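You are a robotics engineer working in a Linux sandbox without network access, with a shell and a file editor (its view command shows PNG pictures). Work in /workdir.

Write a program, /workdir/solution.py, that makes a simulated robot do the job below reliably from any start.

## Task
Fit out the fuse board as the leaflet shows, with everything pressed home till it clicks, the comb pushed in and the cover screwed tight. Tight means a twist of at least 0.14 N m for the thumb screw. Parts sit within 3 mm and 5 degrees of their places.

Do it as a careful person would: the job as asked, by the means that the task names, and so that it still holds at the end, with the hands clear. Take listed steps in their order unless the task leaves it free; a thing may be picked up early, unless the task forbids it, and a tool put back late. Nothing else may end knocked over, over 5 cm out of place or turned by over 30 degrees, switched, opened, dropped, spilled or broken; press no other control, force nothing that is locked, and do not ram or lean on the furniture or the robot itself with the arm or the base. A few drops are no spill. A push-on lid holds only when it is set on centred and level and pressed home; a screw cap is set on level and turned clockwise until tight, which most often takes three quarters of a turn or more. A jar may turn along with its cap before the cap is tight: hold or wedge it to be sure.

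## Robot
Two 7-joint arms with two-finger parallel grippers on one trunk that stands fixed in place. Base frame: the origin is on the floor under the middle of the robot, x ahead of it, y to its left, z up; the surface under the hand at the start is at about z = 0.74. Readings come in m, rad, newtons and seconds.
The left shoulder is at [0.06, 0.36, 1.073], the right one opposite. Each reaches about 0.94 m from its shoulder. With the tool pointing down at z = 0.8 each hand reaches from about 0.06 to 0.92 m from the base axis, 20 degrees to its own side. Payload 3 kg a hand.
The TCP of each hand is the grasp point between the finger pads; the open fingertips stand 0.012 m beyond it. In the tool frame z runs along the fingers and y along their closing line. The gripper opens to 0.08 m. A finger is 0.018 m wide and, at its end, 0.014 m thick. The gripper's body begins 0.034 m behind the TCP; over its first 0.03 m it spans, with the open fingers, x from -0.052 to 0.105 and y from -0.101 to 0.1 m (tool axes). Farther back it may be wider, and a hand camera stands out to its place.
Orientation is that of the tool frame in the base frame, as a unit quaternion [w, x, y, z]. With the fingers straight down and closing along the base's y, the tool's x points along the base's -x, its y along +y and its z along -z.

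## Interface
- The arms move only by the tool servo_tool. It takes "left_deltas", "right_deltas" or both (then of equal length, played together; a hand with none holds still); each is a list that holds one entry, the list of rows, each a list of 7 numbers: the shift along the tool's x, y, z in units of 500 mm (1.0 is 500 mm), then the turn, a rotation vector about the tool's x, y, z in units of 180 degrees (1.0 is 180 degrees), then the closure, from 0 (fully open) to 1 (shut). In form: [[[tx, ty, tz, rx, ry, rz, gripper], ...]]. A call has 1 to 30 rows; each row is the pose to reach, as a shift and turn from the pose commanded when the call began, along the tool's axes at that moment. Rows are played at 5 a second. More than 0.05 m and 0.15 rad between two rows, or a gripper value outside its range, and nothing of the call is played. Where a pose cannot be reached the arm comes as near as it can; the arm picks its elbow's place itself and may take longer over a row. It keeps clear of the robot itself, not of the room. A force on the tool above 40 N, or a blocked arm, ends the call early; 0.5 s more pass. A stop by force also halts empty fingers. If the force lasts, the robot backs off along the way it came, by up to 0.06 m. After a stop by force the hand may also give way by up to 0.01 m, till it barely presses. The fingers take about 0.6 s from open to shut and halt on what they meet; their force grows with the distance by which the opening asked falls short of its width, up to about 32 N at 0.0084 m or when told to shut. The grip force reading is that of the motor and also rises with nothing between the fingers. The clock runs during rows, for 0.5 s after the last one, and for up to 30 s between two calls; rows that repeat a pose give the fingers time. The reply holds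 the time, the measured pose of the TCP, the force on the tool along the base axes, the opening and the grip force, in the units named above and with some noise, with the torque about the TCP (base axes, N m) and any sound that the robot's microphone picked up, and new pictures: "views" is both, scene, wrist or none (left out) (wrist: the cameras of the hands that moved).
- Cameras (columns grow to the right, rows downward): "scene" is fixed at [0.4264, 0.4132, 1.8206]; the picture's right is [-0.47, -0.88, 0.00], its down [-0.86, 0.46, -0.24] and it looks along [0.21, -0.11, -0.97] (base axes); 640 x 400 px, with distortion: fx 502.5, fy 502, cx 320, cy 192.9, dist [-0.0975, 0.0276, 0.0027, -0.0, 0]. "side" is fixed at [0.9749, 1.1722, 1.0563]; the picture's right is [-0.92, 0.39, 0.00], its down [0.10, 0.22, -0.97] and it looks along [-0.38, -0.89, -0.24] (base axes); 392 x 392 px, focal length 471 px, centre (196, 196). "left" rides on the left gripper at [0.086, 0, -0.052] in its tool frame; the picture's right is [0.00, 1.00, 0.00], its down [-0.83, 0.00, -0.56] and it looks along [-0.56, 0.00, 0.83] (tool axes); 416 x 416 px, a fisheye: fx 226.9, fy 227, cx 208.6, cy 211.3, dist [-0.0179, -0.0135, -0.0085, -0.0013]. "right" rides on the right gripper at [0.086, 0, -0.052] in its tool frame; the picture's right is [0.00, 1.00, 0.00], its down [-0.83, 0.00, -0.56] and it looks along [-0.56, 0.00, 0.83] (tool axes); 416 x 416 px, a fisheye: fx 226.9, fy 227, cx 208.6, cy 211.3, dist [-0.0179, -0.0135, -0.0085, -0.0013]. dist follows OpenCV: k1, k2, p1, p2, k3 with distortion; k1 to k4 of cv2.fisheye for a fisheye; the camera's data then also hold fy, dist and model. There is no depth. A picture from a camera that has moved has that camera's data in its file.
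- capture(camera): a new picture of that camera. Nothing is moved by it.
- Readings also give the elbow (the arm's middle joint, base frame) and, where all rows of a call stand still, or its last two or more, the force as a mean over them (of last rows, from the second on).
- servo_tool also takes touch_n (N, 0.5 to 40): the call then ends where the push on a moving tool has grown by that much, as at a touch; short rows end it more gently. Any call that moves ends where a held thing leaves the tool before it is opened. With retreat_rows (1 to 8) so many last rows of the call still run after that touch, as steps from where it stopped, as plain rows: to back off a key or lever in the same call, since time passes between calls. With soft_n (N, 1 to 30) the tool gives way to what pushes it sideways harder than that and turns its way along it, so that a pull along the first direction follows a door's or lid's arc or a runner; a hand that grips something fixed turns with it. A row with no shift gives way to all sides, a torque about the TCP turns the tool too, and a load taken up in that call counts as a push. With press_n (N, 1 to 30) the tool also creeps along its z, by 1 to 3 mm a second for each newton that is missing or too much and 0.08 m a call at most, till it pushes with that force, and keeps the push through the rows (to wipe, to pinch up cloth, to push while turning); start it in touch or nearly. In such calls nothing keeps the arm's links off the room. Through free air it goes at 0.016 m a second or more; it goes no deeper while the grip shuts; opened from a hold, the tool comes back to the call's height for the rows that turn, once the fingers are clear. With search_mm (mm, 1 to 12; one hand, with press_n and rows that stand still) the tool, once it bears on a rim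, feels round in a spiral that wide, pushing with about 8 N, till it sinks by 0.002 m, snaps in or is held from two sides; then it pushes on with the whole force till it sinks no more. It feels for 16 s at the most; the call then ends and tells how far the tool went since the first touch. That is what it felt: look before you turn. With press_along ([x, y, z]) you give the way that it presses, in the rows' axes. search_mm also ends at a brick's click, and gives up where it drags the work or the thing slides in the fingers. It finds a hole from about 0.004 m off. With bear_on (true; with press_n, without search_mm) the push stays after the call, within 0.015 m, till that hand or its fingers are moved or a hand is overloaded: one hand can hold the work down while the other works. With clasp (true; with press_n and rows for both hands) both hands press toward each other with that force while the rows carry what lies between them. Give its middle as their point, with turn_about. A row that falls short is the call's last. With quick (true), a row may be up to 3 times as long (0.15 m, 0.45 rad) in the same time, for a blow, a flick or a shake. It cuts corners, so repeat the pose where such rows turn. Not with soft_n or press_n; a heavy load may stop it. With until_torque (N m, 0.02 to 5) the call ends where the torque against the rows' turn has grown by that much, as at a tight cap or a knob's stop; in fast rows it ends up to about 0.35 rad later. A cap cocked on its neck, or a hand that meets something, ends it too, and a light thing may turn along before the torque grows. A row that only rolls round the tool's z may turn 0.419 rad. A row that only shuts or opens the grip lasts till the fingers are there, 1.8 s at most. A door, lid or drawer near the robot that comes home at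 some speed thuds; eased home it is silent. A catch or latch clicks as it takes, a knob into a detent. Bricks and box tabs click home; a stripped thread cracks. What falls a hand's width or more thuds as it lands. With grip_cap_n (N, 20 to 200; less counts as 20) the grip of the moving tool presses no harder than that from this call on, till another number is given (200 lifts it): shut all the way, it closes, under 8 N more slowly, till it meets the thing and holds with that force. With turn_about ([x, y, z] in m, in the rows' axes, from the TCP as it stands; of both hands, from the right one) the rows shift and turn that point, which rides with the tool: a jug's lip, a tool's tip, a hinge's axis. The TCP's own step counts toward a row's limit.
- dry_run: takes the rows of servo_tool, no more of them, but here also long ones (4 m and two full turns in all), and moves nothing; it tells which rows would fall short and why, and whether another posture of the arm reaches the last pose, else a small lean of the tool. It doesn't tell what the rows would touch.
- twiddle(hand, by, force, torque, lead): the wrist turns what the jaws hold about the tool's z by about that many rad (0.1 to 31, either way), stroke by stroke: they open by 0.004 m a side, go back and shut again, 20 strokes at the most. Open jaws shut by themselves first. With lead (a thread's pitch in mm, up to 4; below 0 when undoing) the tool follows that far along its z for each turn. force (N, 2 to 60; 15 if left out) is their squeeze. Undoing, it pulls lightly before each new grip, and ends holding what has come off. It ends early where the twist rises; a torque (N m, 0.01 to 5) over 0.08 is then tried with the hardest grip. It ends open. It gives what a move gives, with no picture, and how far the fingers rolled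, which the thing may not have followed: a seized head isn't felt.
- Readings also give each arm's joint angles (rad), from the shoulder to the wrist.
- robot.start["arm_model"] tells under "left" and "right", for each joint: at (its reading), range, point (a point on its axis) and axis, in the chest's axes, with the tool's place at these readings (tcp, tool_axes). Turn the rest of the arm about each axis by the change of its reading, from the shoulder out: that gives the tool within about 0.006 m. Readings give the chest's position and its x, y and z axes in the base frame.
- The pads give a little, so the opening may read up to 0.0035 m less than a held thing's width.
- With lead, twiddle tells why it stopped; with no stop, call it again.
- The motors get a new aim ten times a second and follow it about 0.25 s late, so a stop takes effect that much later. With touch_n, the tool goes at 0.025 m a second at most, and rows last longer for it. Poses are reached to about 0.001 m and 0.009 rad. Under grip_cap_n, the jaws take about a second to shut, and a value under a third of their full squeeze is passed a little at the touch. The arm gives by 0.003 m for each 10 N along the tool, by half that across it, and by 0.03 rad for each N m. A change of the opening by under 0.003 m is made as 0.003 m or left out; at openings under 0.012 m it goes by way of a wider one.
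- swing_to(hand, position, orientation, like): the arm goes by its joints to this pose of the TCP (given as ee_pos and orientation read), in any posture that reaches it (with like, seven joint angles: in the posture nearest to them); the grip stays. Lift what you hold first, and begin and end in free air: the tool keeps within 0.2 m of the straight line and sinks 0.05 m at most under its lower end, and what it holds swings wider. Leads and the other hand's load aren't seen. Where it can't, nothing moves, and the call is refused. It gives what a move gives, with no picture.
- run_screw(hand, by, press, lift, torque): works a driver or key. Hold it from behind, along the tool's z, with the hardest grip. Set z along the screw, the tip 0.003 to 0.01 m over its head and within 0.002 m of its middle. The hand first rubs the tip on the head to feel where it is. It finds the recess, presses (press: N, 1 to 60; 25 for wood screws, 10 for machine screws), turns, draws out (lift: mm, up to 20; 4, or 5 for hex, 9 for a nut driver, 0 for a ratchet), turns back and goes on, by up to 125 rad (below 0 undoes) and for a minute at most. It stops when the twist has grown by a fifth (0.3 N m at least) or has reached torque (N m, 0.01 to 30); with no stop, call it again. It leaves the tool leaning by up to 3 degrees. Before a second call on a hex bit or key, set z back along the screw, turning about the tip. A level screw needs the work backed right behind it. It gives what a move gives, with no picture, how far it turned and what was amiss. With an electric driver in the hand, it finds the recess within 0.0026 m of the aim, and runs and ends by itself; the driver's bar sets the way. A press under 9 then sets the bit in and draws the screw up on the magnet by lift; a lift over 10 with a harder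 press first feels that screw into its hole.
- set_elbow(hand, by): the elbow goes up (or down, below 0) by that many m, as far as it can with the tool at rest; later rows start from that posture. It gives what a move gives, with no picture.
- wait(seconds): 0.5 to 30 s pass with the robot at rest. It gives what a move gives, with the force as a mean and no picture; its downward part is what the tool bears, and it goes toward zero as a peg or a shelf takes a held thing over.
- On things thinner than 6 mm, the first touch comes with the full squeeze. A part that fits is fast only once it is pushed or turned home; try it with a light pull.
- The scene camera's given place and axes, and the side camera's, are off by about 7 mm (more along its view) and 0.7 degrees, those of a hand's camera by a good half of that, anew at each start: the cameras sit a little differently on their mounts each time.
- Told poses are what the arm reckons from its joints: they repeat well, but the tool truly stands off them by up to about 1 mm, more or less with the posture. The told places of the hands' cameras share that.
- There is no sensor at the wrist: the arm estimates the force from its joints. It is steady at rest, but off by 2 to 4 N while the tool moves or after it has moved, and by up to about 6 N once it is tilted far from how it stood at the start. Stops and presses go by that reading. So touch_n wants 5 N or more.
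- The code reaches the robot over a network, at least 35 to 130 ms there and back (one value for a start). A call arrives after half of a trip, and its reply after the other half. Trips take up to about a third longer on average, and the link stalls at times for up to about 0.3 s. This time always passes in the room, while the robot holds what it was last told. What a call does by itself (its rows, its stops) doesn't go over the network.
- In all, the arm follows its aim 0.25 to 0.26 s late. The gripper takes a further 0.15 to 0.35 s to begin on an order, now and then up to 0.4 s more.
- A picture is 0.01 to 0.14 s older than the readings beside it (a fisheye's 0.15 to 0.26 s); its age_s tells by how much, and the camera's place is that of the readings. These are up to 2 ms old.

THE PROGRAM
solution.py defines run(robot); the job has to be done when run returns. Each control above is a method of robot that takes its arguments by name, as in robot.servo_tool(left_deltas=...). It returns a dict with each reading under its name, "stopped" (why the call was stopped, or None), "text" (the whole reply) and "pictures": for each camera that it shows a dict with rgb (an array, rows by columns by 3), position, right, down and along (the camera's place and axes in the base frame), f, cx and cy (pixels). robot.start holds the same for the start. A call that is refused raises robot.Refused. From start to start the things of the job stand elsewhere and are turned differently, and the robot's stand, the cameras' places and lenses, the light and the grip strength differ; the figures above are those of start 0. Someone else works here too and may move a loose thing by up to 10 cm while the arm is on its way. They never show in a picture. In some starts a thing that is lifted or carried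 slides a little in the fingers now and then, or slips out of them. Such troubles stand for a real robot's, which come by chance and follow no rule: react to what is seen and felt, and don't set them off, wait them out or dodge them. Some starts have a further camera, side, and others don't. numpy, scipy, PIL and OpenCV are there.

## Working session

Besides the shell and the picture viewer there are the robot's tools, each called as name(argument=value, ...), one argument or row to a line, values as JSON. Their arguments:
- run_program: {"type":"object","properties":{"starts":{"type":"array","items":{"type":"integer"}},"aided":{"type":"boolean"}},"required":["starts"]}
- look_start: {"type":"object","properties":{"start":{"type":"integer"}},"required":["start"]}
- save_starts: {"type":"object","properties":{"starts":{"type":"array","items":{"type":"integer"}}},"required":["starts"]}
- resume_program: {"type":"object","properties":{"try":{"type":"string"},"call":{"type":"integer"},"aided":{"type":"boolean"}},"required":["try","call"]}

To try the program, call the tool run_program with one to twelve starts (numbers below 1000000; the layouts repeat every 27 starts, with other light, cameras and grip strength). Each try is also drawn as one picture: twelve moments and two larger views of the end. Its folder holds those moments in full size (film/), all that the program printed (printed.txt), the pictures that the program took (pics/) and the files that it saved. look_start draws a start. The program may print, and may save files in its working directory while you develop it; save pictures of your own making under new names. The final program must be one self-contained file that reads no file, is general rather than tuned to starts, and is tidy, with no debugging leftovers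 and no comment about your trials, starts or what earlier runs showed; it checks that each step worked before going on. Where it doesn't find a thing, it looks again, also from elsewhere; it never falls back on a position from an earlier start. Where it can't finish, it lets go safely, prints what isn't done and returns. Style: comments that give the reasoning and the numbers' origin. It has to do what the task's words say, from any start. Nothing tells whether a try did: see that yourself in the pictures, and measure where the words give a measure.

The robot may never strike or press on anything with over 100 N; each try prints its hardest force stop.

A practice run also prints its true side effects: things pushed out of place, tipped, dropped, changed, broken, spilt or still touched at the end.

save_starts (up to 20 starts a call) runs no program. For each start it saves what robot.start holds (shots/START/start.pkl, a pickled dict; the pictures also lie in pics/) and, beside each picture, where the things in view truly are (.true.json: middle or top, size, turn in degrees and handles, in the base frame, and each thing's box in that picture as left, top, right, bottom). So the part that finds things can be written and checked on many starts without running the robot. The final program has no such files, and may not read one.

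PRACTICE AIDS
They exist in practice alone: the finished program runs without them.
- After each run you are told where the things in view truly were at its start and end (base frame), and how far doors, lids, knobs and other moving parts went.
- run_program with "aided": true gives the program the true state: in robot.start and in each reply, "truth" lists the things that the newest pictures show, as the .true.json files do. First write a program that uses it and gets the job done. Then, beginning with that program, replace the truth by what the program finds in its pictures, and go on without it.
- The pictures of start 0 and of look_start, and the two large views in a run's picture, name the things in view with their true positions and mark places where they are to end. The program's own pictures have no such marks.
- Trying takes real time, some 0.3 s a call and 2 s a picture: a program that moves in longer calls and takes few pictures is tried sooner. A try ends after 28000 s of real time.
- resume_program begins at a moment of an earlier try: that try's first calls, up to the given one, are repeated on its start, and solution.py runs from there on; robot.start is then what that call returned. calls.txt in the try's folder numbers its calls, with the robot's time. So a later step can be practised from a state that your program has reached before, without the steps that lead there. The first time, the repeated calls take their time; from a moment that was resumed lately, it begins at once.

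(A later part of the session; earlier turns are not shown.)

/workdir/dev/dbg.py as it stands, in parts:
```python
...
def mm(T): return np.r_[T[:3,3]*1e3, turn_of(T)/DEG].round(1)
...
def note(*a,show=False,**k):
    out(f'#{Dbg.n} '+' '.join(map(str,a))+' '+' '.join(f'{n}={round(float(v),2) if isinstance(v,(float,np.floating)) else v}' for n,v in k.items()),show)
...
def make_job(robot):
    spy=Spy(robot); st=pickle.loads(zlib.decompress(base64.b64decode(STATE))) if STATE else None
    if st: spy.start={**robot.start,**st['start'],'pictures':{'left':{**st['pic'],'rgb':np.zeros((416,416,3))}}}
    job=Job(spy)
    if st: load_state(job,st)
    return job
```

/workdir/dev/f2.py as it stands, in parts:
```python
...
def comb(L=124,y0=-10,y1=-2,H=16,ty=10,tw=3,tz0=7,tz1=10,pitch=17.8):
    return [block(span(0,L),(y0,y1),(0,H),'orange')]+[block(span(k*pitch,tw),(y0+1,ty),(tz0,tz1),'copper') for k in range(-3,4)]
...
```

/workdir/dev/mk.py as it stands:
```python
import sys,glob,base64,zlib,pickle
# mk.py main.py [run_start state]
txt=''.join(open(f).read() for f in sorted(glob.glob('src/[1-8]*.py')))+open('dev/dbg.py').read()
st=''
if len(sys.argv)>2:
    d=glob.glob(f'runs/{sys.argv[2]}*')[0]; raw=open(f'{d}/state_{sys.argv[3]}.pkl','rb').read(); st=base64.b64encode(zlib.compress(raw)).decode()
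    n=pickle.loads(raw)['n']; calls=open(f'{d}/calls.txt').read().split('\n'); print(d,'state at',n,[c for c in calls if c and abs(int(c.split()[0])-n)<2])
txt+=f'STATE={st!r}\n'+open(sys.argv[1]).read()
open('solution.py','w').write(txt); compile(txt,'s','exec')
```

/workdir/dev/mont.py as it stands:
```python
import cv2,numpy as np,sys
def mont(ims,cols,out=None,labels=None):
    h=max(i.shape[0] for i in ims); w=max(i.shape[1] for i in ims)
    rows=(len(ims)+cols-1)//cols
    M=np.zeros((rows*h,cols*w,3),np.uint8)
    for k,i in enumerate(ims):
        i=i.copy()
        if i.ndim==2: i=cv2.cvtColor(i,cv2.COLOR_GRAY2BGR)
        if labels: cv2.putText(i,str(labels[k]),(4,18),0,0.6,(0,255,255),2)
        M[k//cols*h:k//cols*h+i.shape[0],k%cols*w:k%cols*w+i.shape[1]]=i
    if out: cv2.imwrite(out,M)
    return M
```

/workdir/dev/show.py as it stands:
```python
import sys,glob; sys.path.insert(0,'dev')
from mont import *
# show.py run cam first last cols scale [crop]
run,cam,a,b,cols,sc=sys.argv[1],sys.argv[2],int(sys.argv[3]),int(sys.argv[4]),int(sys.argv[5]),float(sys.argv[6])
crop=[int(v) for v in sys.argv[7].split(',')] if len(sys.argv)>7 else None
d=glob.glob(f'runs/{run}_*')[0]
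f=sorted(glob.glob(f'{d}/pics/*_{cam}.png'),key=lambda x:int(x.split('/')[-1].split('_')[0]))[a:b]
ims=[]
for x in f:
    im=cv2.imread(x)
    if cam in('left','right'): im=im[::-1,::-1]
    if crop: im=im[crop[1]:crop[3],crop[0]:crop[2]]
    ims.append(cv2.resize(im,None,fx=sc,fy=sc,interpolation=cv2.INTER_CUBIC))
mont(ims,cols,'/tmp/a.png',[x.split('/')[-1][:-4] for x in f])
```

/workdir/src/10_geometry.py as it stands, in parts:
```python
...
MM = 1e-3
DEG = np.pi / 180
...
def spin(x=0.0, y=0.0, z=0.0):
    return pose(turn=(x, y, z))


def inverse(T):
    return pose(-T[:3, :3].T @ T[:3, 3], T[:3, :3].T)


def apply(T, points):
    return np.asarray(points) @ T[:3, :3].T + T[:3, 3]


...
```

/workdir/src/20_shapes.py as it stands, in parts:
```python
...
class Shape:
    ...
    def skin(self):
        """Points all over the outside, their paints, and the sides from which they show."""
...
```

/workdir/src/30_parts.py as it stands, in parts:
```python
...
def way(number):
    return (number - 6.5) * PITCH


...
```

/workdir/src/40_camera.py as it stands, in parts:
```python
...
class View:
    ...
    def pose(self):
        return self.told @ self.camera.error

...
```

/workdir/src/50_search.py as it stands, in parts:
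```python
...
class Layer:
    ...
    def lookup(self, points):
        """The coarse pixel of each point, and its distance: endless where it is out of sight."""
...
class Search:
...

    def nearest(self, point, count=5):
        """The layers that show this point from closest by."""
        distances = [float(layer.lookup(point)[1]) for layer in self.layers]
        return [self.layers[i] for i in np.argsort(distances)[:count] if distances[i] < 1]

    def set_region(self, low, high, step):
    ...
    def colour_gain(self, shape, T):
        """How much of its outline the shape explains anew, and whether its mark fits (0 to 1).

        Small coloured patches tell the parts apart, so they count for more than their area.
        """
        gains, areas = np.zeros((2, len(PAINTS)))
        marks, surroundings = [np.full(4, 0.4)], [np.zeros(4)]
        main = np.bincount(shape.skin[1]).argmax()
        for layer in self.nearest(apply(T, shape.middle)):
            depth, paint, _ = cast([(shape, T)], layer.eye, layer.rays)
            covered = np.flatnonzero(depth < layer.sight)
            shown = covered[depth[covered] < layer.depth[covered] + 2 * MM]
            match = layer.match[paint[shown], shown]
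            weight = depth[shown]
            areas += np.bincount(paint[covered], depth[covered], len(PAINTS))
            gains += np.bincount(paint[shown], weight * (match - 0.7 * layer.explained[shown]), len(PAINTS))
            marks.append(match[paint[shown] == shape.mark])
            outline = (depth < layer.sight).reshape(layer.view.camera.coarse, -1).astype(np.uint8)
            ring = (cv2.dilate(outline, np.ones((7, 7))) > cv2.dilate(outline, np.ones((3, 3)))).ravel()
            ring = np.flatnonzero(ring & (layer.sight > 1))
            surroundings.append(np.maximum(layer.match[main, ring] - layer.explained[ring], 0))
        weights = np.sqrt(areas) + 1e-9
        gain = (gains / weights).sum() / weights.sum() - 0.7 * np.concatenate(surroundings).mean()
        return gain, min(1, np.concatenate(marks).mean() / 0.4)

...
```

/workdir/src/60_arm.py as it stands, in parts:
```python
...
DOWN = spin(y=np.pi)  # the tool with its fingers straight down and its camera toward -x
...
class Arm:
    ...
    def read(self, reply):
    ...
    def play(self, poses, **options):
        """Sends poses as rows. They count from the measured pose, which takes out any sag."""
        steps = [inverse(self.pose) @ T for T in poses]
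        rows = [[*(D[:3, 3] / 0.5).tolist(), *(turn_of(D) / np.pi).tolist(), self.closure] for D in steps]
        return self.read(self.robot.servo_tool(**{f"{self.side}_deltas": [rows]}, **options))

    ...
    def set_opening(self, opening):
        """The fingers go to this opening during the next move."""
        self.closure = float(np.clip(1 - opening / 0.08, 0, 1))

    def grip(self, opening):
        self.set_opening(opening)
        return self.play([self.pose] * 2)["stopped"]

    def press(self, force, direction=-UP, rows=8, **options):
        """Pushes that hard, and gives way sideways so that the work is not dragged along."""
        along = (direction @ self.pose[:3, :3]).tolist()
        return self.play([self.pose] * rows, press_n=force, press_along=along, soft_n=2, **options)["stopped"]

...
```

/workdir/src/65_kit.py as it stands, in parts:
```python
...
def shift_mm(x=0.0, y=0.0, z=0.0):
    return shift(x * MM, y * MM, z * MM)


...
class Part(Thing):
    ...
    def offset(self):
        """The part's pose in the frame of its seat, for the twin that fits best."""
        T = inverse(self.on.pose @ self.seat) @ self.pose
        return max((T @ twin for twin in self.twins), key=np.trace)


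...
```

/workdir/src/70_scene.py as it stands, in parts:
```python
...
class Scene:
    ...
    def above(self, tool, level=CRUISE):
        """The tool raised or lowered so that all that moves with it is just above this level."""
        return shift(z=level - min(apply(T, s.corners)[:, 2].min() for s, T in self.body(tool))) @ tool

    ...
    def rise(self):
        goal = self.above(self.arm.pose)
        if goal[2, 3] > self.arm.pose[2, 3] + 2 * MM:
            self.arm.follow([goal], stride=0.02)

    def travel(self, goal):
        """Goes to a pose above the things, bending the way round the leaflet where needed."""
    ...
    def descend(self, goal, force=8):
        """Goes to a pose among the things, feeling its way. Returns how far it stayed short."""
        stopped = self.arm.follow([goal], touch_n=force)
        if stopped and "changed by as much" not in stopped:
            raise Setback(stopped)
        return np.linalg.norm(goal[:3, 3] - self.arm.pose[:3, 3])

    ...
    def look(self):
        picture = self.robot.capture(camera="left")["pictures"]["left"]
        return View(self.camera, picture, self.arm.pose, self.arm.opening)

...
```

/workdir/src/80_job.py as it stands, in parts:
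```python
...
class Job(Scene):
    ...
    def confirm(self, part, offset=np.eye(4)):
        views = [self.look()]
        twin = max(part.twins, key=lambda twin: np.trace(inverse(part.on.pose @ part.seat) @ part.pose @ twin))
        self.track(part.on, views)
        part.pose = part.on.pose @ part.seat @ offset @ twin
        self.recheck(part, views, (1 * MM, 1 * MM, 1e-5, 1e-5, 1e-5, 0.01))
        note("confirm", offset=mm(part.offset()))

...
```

```bash
cd /workdir; grep -n "plan main" runs/015_start2/log.txt; grep -E "^#.*(lowered|pressed|after|touch)" runs/015_start2/log.txt | cut -c1-150 | head -48; awk '/plan comb/{f=1} f' runs/015_start2/log.txt | cut -c1-170
```

```text
179:#123 plan main switch grasp=[  0.    0.   62.4 180.    0.    0. ] opening=58.85 blocker=None
#49 lowered offset=[-0.2 -0.3  2.1  0.1 -0.  -0.3] short=5.16 direct=True
#50 pressed offset=[-0.6  0.6  0.8  0.1  0.4 -0.1] heard=heard: snap
#54 after home=True
#67 lowered offset=[-0.9  0.   1.3  0.2  0.2 -0. ] short=4.4 direct=True
#68 pressed offset=[-1.5  0.9 -0.6  0.3  1.4 -0.1] heard=
#74 touch tool=[-0.  -0.1 -3.  -0.1  0.1  0. ]
#75 pressed tool=[-0.7  0.5 -1.7  0.  -0.2  0.1] heard=heard: snap
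#78 after home=True
#91 lowered offset=[-0.3  0.2 13.6 -0.   0.2  0.1] short=0.57 direct=False
#96 touch tool=[-0.3 -0.6  0.3  0.1  0.1  0.1]
#97 pressed tool=[-1.1  0.8  0.3  0.1 -0.7  0.1] heard=
#100 after home=False
#114 lowered offset=[-0.   0.1 14.1 -0.3  0.3 -0.1] short=0.27 direct=False
#119 touch tool=[-0.5 -0.   0.2  0.1 -0.2  0. ]
#120 pressed tool=[-1.4  1.   0.2  0.  -0.4  0. ] heard=
#123 after home=False
#136 lowered offset=[ 0.4 -0.6  1.4 -0.2 -0.1 -0.2] short=4.44 direct=True
#137 pressed offset=[ 0.1  0.1  0.  -0.1 -0.2 -0.2] heard=heard: snap
#141 after home=True
#154 lowered offset=[ 0.1 -0.8  1.7 -0.2 -0.1  0.2] short=4.77 direct=True
#155 pressed offset=[-0.4 -0.5  0.2 -0.2  0.1  0. ] heard=heard: snap
#159 after home=True
#172 lowered offset=[ 0.   0.4  1.7  0.   0.2 -0. ] short=4.73 direct=True
#173 pressed offset=[ 0.   1.   0.3  0.1  0.  -0.2] heard=heard: snap
#177 after home=True
#190 lowered offset=[ 0.1  0.3  1.7 -0.2 -0.   0. ] short=4.73 direct=True
#191 pressed offset=[ 0.2  0.4  0.3 -0.2 -0.1  0. ] heard=heard: snap
#195 after home=True
#208 lowered offset=[ 0.2  0.6  1.8  0.2 -0.3 -0. ] short=4.8 direct=True
#209 pressed offset=[ 0.   0.8  0.5  0.  -0.1 -0.2] heard=heard: snap
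#213 after home=True
#226 lowered offset=[ 0.1  0.9  2.   0.3 -0.1 -0. ] short=5.07 direct=True
#227 pressed offset=[ 0.1  0.7  0.9  0.  -0.1 -0. ] heard=heard: snap
#231 after home=True
#244 lowered offset=[ 0.2 -0.   0.8 -0.   0.2  0.1] short=3.76 direct=True
#245 pressed offset=[-0.1  0.   0.8  0.   0.4  0.1] heard=heard: snap
#249 after home=True
#262 lowered offset=[-0.1  0.7  1.7 -0.1  0.3 -0.3] short=4.71 direct=True
#263 pressed offset=[-0.6  0.3  0.1  0.   0.2 -0.1] heard=heard: snap
#267 after home=True
#280 lowered offset=[  0.1 -22.    1.5   4.9  -0.1   0.1] short=4.34 direct=False
#303 after home=False
#316 lowered offset=[-0.2  0.5 19.5  0.2 -0.   0.1] short=22.57 direct=True
#319 after home=False
#267 plan comb grasp=[  0.   -6.2  22.5 180.    0.   -0. ] opening=21.7 blocker=None
   268 servo l t441 {} p[546.6 343.9 847.5] f[-0.1 -1.4  1. ] o21.6 
#269 recheck comb merit=1.43 moved=[ 1.  -0.2  0.   0.   0.  -0.4]
   270 servo l t445 {'touch_n': 8} p[547.5 342.5 787.3] f[ 0.4 -1.2  0.3] o21.6 
#271 recheck comb merit=1.3 moved=[-0.4 -0.1 -0.  -0.  -0.   0.2]
   272 servo l t447 {'touch_n': 8} p[547.3 343.9 762.6] f[0.9 0.5 1.2] o21.6 
   273 servo l t448 {} p[547.3 343.9 762.5] f[0.9 0.5 1.4] o7.8 
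#273 gripped opening=7.8 width=7.7 off=[ 0.6 -0.1  0.1  0.3  0.   0.1]
   274 servo l t450 {} p[546.8 343.6 857.9] f[ 1.1 -0.5  0.1] o7.8 
   275 servo l t452 {} p[635.9 302.1 858.1] f[ 0.2 -1.6  0.2] o7.8 
#276 hold comb merit=0.0 edges=0.0 moved=[-0.1  0.4  0.3  0.  -0.1 -0.1] opening=7.8
#276 track box moved=[-0.1 -0.1 -0.  -0.   0.  -0.1]
   277 servo l t455 {'touch_n': 8} p[634.8 302.7 794.4] f[ 0.8 -1.3  1.3] o7.8 
#278 hold comb merit=0.0 edges=0.0 moved=[ 0.3 -0.  -0.6  0.  -0.2 -0.2] opening=7.8
#278 track box moved=[ 0.1 -0.1 -0.  -0.   0.   0. ]
   279 servo l t457 {'touch_n': 8} p[634.9 302.7 794.2] f[ 0.5 -0.3  1.9] o7.8 
   280 servo l t458 {'touch_n': 6} p[635.4 301.9 788.6] f[-0.3  0.2  1.5] o7.8 ['stopped in row 2 (left hand): TOUCH; the comm']
#280 lowered offset=[  0.1 -22.    1.5   4.9  -0.1   0.1] short=4.34 direct=False
   281 servo l t459 {} p[635.5 301.9 788.6] f[-0.2  0.1  1.5] o12.8 
   282 servo l t461 {} p[634.6 302.4 848.8] f[-0.3 -1.1  0.1] o12.8 
   283 servo l t465 {} p[621.7 323.2 849.9] f[ 0.4 -1.8 -0.1] o29.8 
   284 servo l t468 {} p[614.7 333.8 850.6] f[ 1.4 -0.7  1.3] o29.8 
#285 track box moved=[ 0.3 -0.5 -0.   0.   0.   0. ]
#285 recheck comb merit=1.51 moved=[ 0.1  0.5  0.  -0.  -0.  -0.2]
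#285 confirm offset=[  0.1 -22.    0.   -0.   -0.   -0.2]
   286 servo l t472 {'touch_n': 8} p[614.6 333.6 776. ] f[-0.2 -1.8  1.1] o29.8 
#286 short 0.22047118434321308 
   288 servo l t474 {'touch_n': 5} p[626.7 314.6 776.3] f[-0.1  0.2  0.3] o29.8 
#288 short 0.35999047941450857 heard=
#289 track box moved=[-0.3  0.8  0.  -0.  -0.  -0.1]
   290 servo l t475 {'touch_n': 8} p[626.3 316.7 776.2] f[ 0.2 -0.7  0. ] o29.8 
   291 servo l t476 {} p[626.9 316.  851.2] f[ 0.9 -1.2 -0.7] o29.8 
   292 servo l t478 {} p[633.4 305.7 851.8] f[-0.1 -0.5  1.5] o0.0 
#293 track box moved=[-0.3  0.1  0.   0.  -0.   0. ]
#293 recheck comb merit=1.15 moved=[ 0.6 -0.3  0.  -0.   0.   0.1]
#293 confirm offset=[ 0.6 -3.3  0.  -0.   0.   0.1]
   294 servo l t482 {'touch_n': 8} p[633.2 306.1 778.3] f[-0.4 -0.8  2.2] o0.0 
#294 short 0.5509980000266166 
   296 servo l t484 {'soft_n': 2} p[633.4 305.7 778.4] f[ 0.4 -2.7  2.3] o11.7 
#296 spread opening=11.7 force=0.0 heard= tool=[   8.8  -73.    38.3   -0.  -179.2  -15.8]
   297 servo l t486 {'soft_n': 2} p[633.3 305.8 778.4] f[ 0.  -1.8  1.6] o14.0 
#297 spread opening=14.0 force=0.2 heard= tool=[   8.8  -73.2   38.3   -0.  -179.1  -15.6]
   298 servo l t488 {'soft_n': 2} p[633.1 306.1 778.3] f[-0.1 -1.6  1.3] o16.5 
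#298 spread opening=16.5 force=0.0 heard= tool=[   8.8  -73.5   38.2   -0.  -179.1  -15.5]
   299 servo l t494 {'soft_n': 2} p[632.9 306.4 778.2] f[ 0.2 -1.6  1. ] o20.2 
#299 spread opening=20.2 force=0.1 heard= tool=[   8.8  -73.9   38.1   -0.1 -179.   -14.4]
   301 servo l t495 {} p[633.  306.2 778.3] f[ 0.4 -2.3  1.3] o0.0 
   302 servo l t497 {} p[632.8 306.5 849.2] f[ 1.2 -0.9  0.7] o0.0 
#303 track box moved=[ 0.2  0.1  0.   0.  -0.  -0. ]
#303 recheck comb merit=1.26 moved=[ 0.6 -0.5  0.  -0.  -0.  -0.3]
#303 confirm offset=[ 0.6 -0.5  0.  -0.  -0.  -0.3]
#303 after home=False
#303 STATE 12 
#303 plan cover grasp=[ 118.8    0.    45.  -127.3  127.3    0. ] opening=25.7 blocker=None
   304 servo l t501 {} p[844.2 410.5 847.5] f[-0.8 -0.3  1.4] o26.0 
#305 recheck cover merit=1.48 moved=[ 0.2 -0.2 -0.  -0.   0.   0.2]
   306 servo l t504 {'touch_n': 8} p[843.7 411.1 810.2] f[-0.2 -0.4  1.2] o26.0 
#307 recheck cover merit=1.52 moved=[-0.1  0.3 -0.  -0.   0.   0. ]
   308 servo l t506 {'touch_n': 8} p[843.7 411.2 785.3] f[ 0.4 -1.2  1.8] o26.0 
   309 servo l t507 {} p[843.9 411.2 785.3] f[ 0.6 -1.3  2. ] o11.8 
#309 gripped opening=11.8 width=11.7 off=[-0.4  0.2  0.3 -0.2 -0.2  0.4]
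   310 servo l t509 {} p[843.3 411.4 880.5] f[ 0.9 -0.2 -2.1] o11.8 
   311 servo l t512 {} p[579.8 184.9 879.1] f[-0.1 -0.3 -2.3] o11.8 
#312 hold cover merit=1.12 edges=0.63 moved=[-0.   0.6  1.   0.1 -0.6  0.1] opening=11.8
#312 track box moved=[-0.8 -0.2  0.   0.   0.   0.1]
   313 servo l t514 {'touch_n': 8} p[580.2 185.  853.3] f[ 1.6 -0.9 -0.8] o11.8 
#314 hold cover merit=1.15 edges=0.65 moved=[-0.2 -0.2  0.2  0.1  0.1 -0. ] opening=11.8
#314 track box moved=[-0.5 -0.2  0.  -0.  -0.  -0.2]
   315 servo l t516 {'touch_n': 8} p[581.1 185.1 852.1] f[ 0.9 -0.4 -0.7] o11.8 
   316 servo l t517 {'touch_n': 6} p[580.8 185.4 839.3] f[ 0.5 -1.  -1. ] o11.9 ['stopped in row 1 (left hand): TOUCH; the comm']
#316 lowered offset=[-0.2  0.5 19.5  0.2 -0.   0.1] short=22.57 direct=True
   317 servo l t518 {} p[580.8 185.5 839.4] f[ 0.8 -1.4  0.7] o16.9 
   318 servo l t519 {} p[580.5 185.8 847.3] f[ 0.  -0.5  1. ] o16.9 
#319 track box moved=[-7.9  1.2  0.  -0.  -0.  -2.1]
#319 recheck cover merit=0.56 moved=[ 1.7 -0.4 -0.   0.   0.   1.1]
#319 confirm offset=[ 1.7 -0.4 -0.   0.   0.   1.1]
#319 after home=False
#319 STATE 13 
#319 plan blanking plug 11 grasp=[ -3.    0.   20.5 180.    0.    0. ] opening=58.5 blocker=None
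   320 servo l t525 {} p[665.4 446.3 847.4] f[ 0.6 -1.2  0.5] o58.8 
   321 servo l t527 {} p[690.3 524.5 847.5] f[ 0.4 -0.6  0.8] o58.8 
#322 recheck blanking plug 11 merit=1.43 moved=[ 0.7  0.6 -0.  -0.   0.  -0.2]
   323 servo l t530 {'touch_n': 8} p[691.1 523.5 785.6] f[ 1.  -0.5  1.4] o58.8 
#324 recheck blanking plug 11 merit=1.47 moved=[-0.2 -0.1 -0.  -0.   0.   0.3]
   325 servo l t532 {'touch_n': 8} p[690.6 523.6 760.4] f[ 0.1 -0.3  1.5] o58.8 
   326 servo l t534 {} p[690.7 523.5 760.5] f[ 0.1 -0.3  1.4] o44.1 
#326 gripped opening=44.1 width=44.5 off=[-0.2 -0.1 -0.1 -0.1 -0.2 -0.3]
   327 servo l t536 {} p[690.5 523.3 855.4] f[ 0.9 -1.1  0.2] o44.1 
   328 servo l t540 {} p[660.3 397.1 855.5] f[ 1.  -1.4 -0.5] o44.1 
   329 servo l t545 {} p[629.5 271.5 855.8] f[0.3 0.1 0.6] o44.1 
   330 servo l t548 {} p[613.4 207.8 855.4] f[ 0.9 -0.8  0.8] o44.1 
#331 hold blanking plug 11 merit=1.32 edges=0.73 moved=[-2.  -0.2  1.4 -0.1  0.7  0.1] opening=44.1
#331 track cover moved=[ 1.4 -1.3 -0.   0.   0.   1.2]
   332 servo l t550 {'touch_n': 8} p[614.9 208.  843.2] f[ 0.9 -1.8  1.8] o44.1 ['stopped in row 1 (left hand): TOUCH; the comm']
```

```bash
cd /workdir && ls runs/015_start2/pics | tail -22 | tr '\n' ' '; python dev/show.py 015 left -18 -4 4 1.05
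```

```text
335_left.json 335_left.png 340_left.json 340_left.png 344_left.json 344_left.png 346_left.json 346_left.png 348_left.json 348_left.png 353_left.json 353_left.png 355_left.json 355_left.png 360_left.json 360_left.png 364_left.json 364_left.png 366_left.json 366_left.png 373_left.json 373_left.png 
```

View /tmp/a.png

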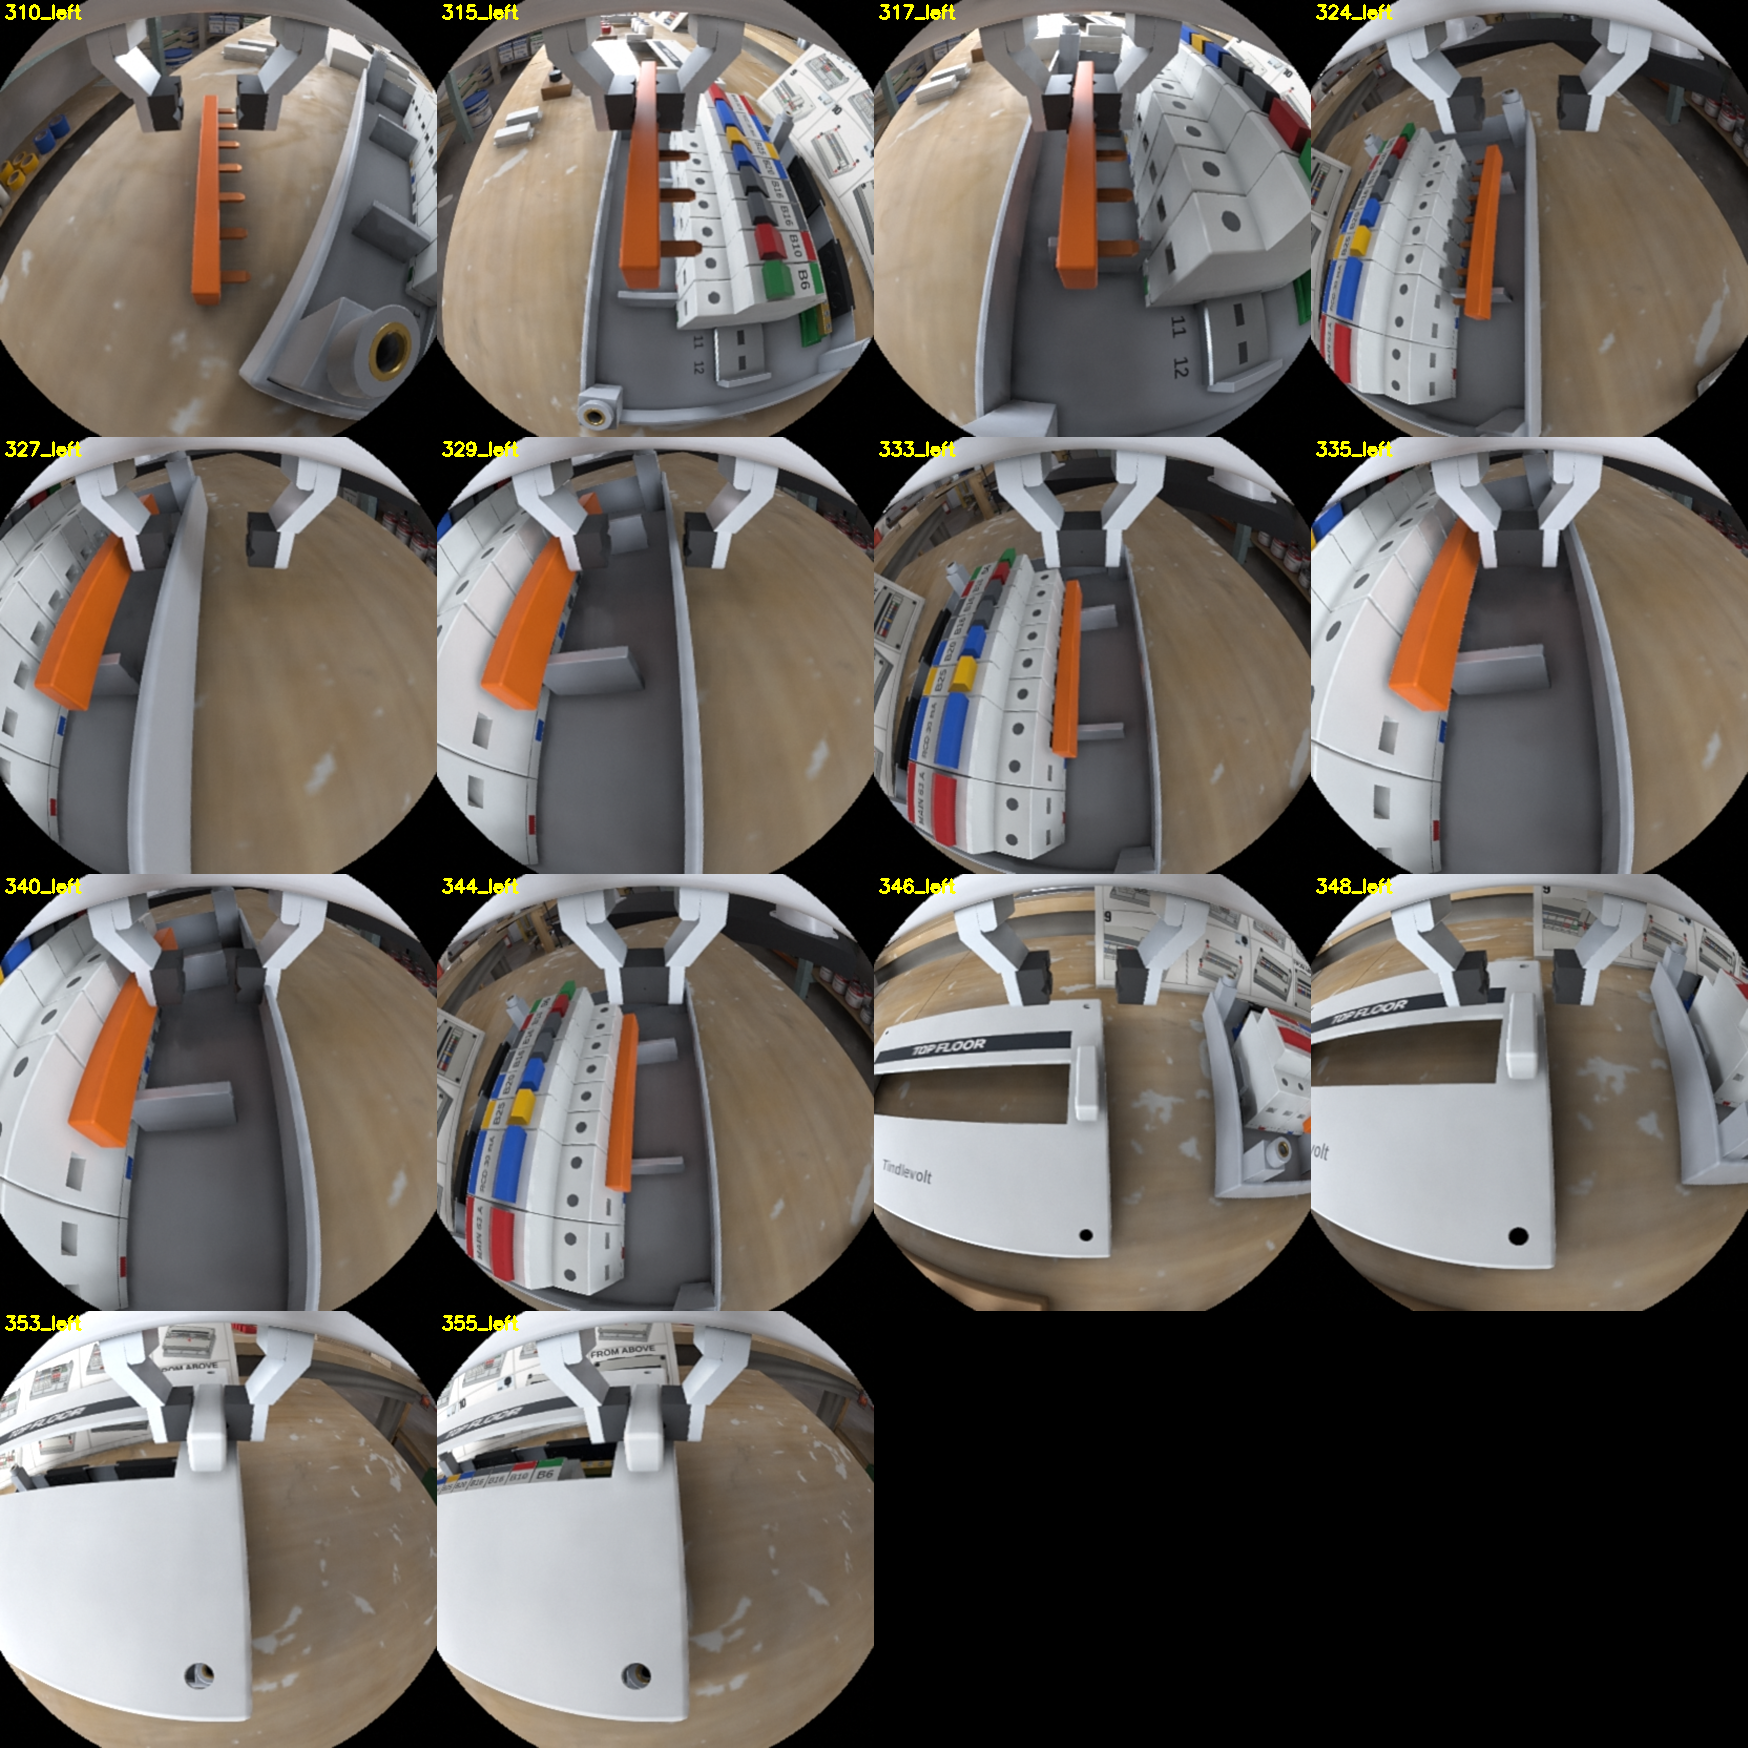

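```bash
cd /workdir && cat dev/leaf2.py; ls /tmp/*.png | head -30; ls runs/004_start0/pics runs/005_start0/pics | head -70 | tr '\n' ' '
```

```text
import sys,glob; sys.path.insert(0,'dev')
from cam import *; from mont import *
o=np.array([0.931,0.281,0.745]); ex=np.array([-0.29,-0.3103,0]);ex/=np.linalg.norm(ex)
back=np.array([-ex[1],ex[0],0]); a=np.radians(28)
ey=back*np.sin(a)+np.array([0,0,np.cos(a)])
ims=[]
for s in range(40):
    c=load(f'shots/{s}/pics/000_scene')
    ims.append(plane(c,o+ex*0.37+ey*0.045,ex,ey,(-.09,.09),(-.06,.06),0.0006))
mont(ims,6,'/tmp/m0.png',list(range(40)))
/tmp/a.png
/tmp/b.png
/tmp/b0.png
/tmp/b1.png
/tmp/b11.png
/tmp/b13.png
/tmp/b16.png
/tmp/b17.png
/tmp/b2.png
/tmp/b21.png
/tmp/b3.png
/tmp/b4.png
/tmp/b5.png
/tmp/b8.png
/tmp/m0.png
/tmp/m1.png
/tmp/m2.png
/tmp/s0.png
/tmp/s1.png
/tmp/s11.png
/tmp/s13.png
/tmp/s16.png
/tmp/s17.png
/tmp/s2.png
/tmp/s21.png
/tmp/s3.png
/tmp/s4.png
/tmp/s5.png
/tmp/s8.png
runs/004_start0/pics: 000_left.json 000_left.png 000_right.json 000_right.png 000_scene.json 000_scene.png 000_side.json 000_side.png 003_scene.json 003_scene.png 005_left.json 005_left.png 008_left.json 008_left.png 010_left.json 010_left.png 012_left.json 012_left.png 014_left.json 014_left.png 015_side.json 015_side.png  runs/005_start0/pics: 000_left.json 000_left.png 000_right.json 000_right.png 000_scene.json 000_scene.png 000_side.json 000_side.png 004_left.json 004_left.png 006_left.json 006_left.png 008_left.json 008_left.png 010_left.json 010_left.png 013_left.json 013_left.png 015_left.json 015_left.png 017_left.json 017_left.png 019_left.json 019_left.png 022_left.json 022_left.png 024_left.json 024_left.png 026_left.json 026_left.png 028_left.json 028_left.png 031_left.json 031_left.png 
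```

```bash
cd /workdir && python dev/show.py 004 left 1 6 3 1.5
```

```text
(no output)
```

View /tmp/a.png

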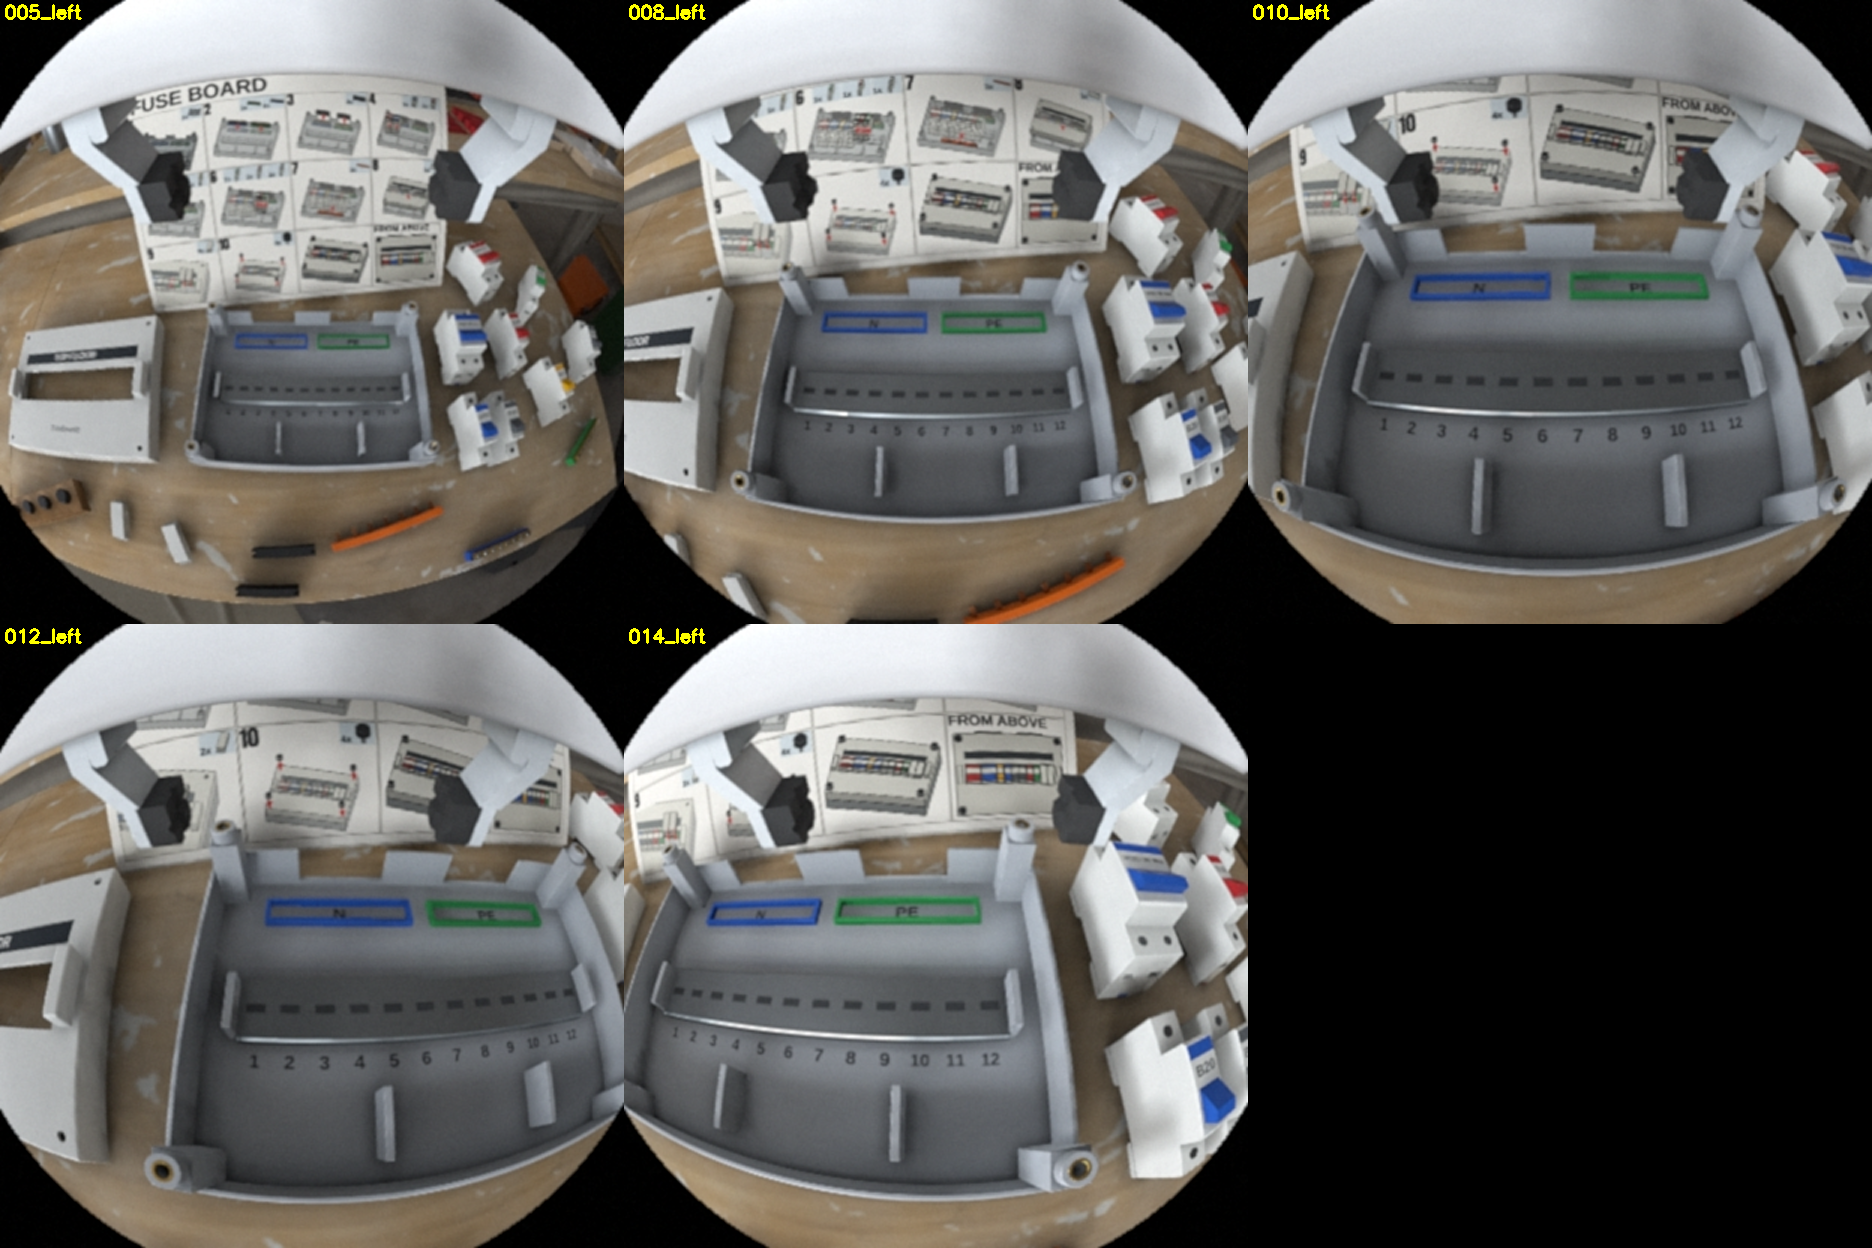

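```bash
cd /workdir && python - <<'EOF'
s=open('src/50_search.py').read()
s=s.replace('''    def nearest(self, point, count=5):
        """The layers that show this point from closest by."""
        distances = [float(layer.lookup(point)[1]) for layer in self.layers]
        return [self.layers[i] for i in np.argsort(distances)[:count] if distances[i] < 1]
''','''    def nearest(self, shape, T, count=5):
        """The layers that show most of this shape from closest by."""
        points = apply(T, shape.skin[0][:30])
        nearness = np.array([np.mean(1 / layer.lookup(points)[1]) for layer in self.layers])
        return [self.layers[i] for i in np.argsort(-nearness)[:count] if nearness[i] > 0.7]
''').replace("self.nearest(apply(T, shape.middle))","self.nearest(shape, T)")
open('src/50_search.py','w').write(s)
EOF
cat > dev/m2.py <<'EOF'
def run(robot):
    job=make_job(robot); arm=job.arm; comb=job.parts[12]
    def tool(y, z, a=10, x=way(7)): return job.box.pose @ shift_mm(x, y, z) @ spin(x=a * DEG) @ DOWN
    def rep(t): note(t,opening=arm.opening*1e3,ff=arm.reply['left_finger_force'],heard=arm.heard,tool=mm(inverse(job.box.pose)@arm.pose)[:3],f=arm.force@job.box.pose[:3,:3],show=True)
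    def side():
        job.rise(); job.travel(job.box.pose@shift_mm(20,-44,108)@spin(z=np.pi)@DOWN); job.confirm(comb); note('comb',mm(comb.offset()),show=True)
    try:
        side()
        arm.set_opening(0); job.travel(job.above(tool(-72,38))); job.descend(tool(-72,38))
        for o in (16,20,26,34,50):
            arm.set_opening(o*MM); arm.play([arm.pose]*5); rep(f'spread {o}'); job.look()
        arm.grip(0); side()
        job.travel(job.above(tool(-72,38))); job.descend(tool(-72,38))
        job.descend(tool(10,38),15); rep('backed'); job.look()
        arm.press(28,job.box.pose[:3,1],rows=14); rep('pressed'); job.look(); arm.press(2,job.box.pose[:3,1])
        job.rise(); job.look()
    except Exception: print(traceback.format_exc()[-700:])
EOF
python dev/mk.py dev/m2.py 015 12
```

```text
runs/015_start2 state at 303 ['302 496.8 s servo_tool', '303 496.9 s capture', '304 501.2 s servo_tool']
```

resume_program(
  try="015_start2",
  call=302,
)

```text
start 2: the program ran to its end; ended at 550 s after 21 calls; force stops 0; side effects: fb box is still touched; picture: runs/016_start2/film.png
truly, at the start (base frame, m): fuse board box middle [0.702, 0.245, 0.771], turned -147.0 degrees; comb busbar middle [0.552, 0.341, 0.748], turned -115.0 degrees; cable entry plate middle [0.599, 0.477, 0.753], turned -134.0 degrees; cable entry plate middle [0.661, 0.425, 0.753], turned -134.0 degrees; fuse board cover middle [0.927, 0.495, 0.763], turned -134.0 degrees; red main switch middle [0.567, -0.027, 0.778], turned -141.0 degrees; blue residual current switch middle [0.611, 0.059, 0.778], turned -159.0 degrees; yellow twenty-five amp breaker middle [0.399, 0.071, 0.778], turned -136.0 degrees; blue twenty amp breaker middle [0.51, 0.177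, 0.778], turned -145.0 degrees; grey sixteen amp breaker middle [0.361, 0.016, 0.778], turned -136.0 degrees; grey sixteen amp breaker middle [0.486, 0.123, 0.778], turned -129.0 degrees; red ten amp breaker middle [0.435, 0.09, 0.778], turned -140.0 degrees; green six amp breaker middle [0.46, -0.074, 0.778], turned -160.0 degrees; blue neutral bar middle [0.427, 0.248, 0.752], turned -143.0 degrees; green earth bar middle [0.309, 0.172, 0.752], turned -142.0 degrees; blanking plug middle [0.659, 0.499, 0.748], turned -135.0 degrees
truly, at the end (base frame, m): fuse board box middle [0.594, 0.342, 0.806], turned 29.0 degrees; comb busbar middle [0.619, 0.316, 0.825], turned 29.0 degrees; cable entry plate middle [0.597, 0.439, 0.759], turned 29.0 degrees; cable entry plate middle [0.51, 0.389, 0.759], turned 29.0 degrees; fuse board cover middle [0.927, 0.496, 0.763], turned -135.0 degrees; red main switch middle [0.513, 0.303, 0.819], turned 30.0 degrees; blue residual current switch middle [0.544, 0.321, 0.819], turned 30.0 degrees; yellow twenty-five amp breaker middle [0.568, 0.334, 0.819], turned 30.0 degrees; blue twenty amp breaker middle [0.583, 0.343, 0.819], turned 30.0 degrees; grey sixteen amp breaker middle [0.599, 0.351, 0.819], turned 30.0 degrees; grey sixteen amp breaker middle [0.614, 0.36, 0.819], turned 30.0 degrees; red ten amp breaker middle [0.63, 0.369, 0.819], turned 30.0 degrees; green six amp breaker middle [0.645, 0.378, 0.819], turned 30.0 degrees; blue neutral bar middle [0.521, 0.364, 0.766], turned 29.0 degrees; green earth bar middle [0.612, 0.415, 0.766], turned 30.0 degrees; blanking plug middle [0.614, 0.523, 0.749], turned 154.0 degrees
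#306 comb [ 0.4 -0.4  0.  -0.  -0.  -0.2] 
#310 spread 16 opening=14.2 ff=0.0 heard= tool=[  8.9 -72.5  38.5] f=[-0.3  0.6  1.5]
#312 spread 20 opening=16.5 ff=0.1 heard= tool=[  8.9 -72.8  38.4] f=[-0.3 -1.   0.7]
#314 spread 26 opening=19.6 ff=0.1 heard= tool=[  8.9 -73.1  38.3] f=[-0.6 -1.6  0.7]
#316 spread 34 opening=26.2 ff=0.0 heard= tool=[  9.4 -73.6  38.1] f=[ 0.  -2.4  0.1]
#318 spread 50 opening=27.3 ff=0.1 heard= tool=[  9.  -73.   37.9] f=[1.8 0.  0.7]
lution.py", line 1715, in run
    arm.grip(0); side()
                 ~~~~^^
  File "solution.py", line 1709, in side
    job.rise(); job.travel(job.box.pose@shift_mm(20,-44,108)@spin(z=np.pi)@DOWN); job.confirm(comb); note('comb',mm(comb.offset()),show=True)
                                                                                  ~~~~~~~~~~~^^^^^^
  File "solution.py", line 1584, in confirm
    self.recheck(part, views, (1 * MM, 1 * MM, 1e-5, 1e-5, 1e-5, 0.01))
    ~~~~~~~~~~~~^^^^^^^^^^^^^^^^^^^^^^^^^^^^^^^^^^^^^^^^^^^^^^^^^^^^^^^
  File "solution.py", line 1466, in recheck
    raise Setback(f"the {part.name} is not where it was")
<run_path>.Setback: the comb is not where it was
```

```bash
cd /workdir && cut -c1-170 runs/016_start2/log.txt | tail -14; python dev/show.py 016 left -7 100 4 1.05
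```

```text
   312 servo l t520 {} p[633.2 306.  778.5] f[-0.1  0.6  1. ] o16.5 
#312 spread 20 opening=16.5 ff=0.1 heard= tool=[  8.9 -72.8  38.4] f=[-0.3 -1.   0.7]
   314 servo l t526 {} p[633.  306.3 778.4] f[-0.5  1.5  0.6] o19.6 
#314 spread 26 opening=19.6 ff=0.1 heard= tool=[  8.9 -73.1  38.3] f=[-0.6 -1.6  0.7]
   316 servo l t533 {} p[632.3 306.4 778.2] f[-1.3  2.   0.2] o26.2 
#316 spread 34 opening=26.2 ff=0.0 heard= tool=[  9.4 -73.6  38.1] f=[ 0.  -2.4  0.1]
   318 servo l t539 {} p[633.  306.2 778. ] f[-1.8 -0.3  0.7] o27.3 
#318 spread 50 opening=27.3 ff=0.1 heard= tool=[  9.  -73.   37.9] f=[1.8 0.  0.7]
   320 servo l t540 {} p[633.1 306.7 776. ] f[-1.5  1.  -2.7] o0.0 
   321 servo l t542 {} p[632.4 305.6 847.1] f[ -0.9  -1.5 -11.7] o0.0 
   322 servo l t547 {} p[637.8 285.8 848.2] f[  0.8  -1.2 -10.7] o0.0 
   323 servo l t550 {} p[639.9 276.6 849.1] f[  2.3  -1.2 -11.1] o0.0 
#324 track box moved=[ 0.3  0.1  0.  -0.  -0.  -0.4]
#324 recheck comb merit=-0.37 moved=[-0.  0. -0.  0.  0.  0.]
```

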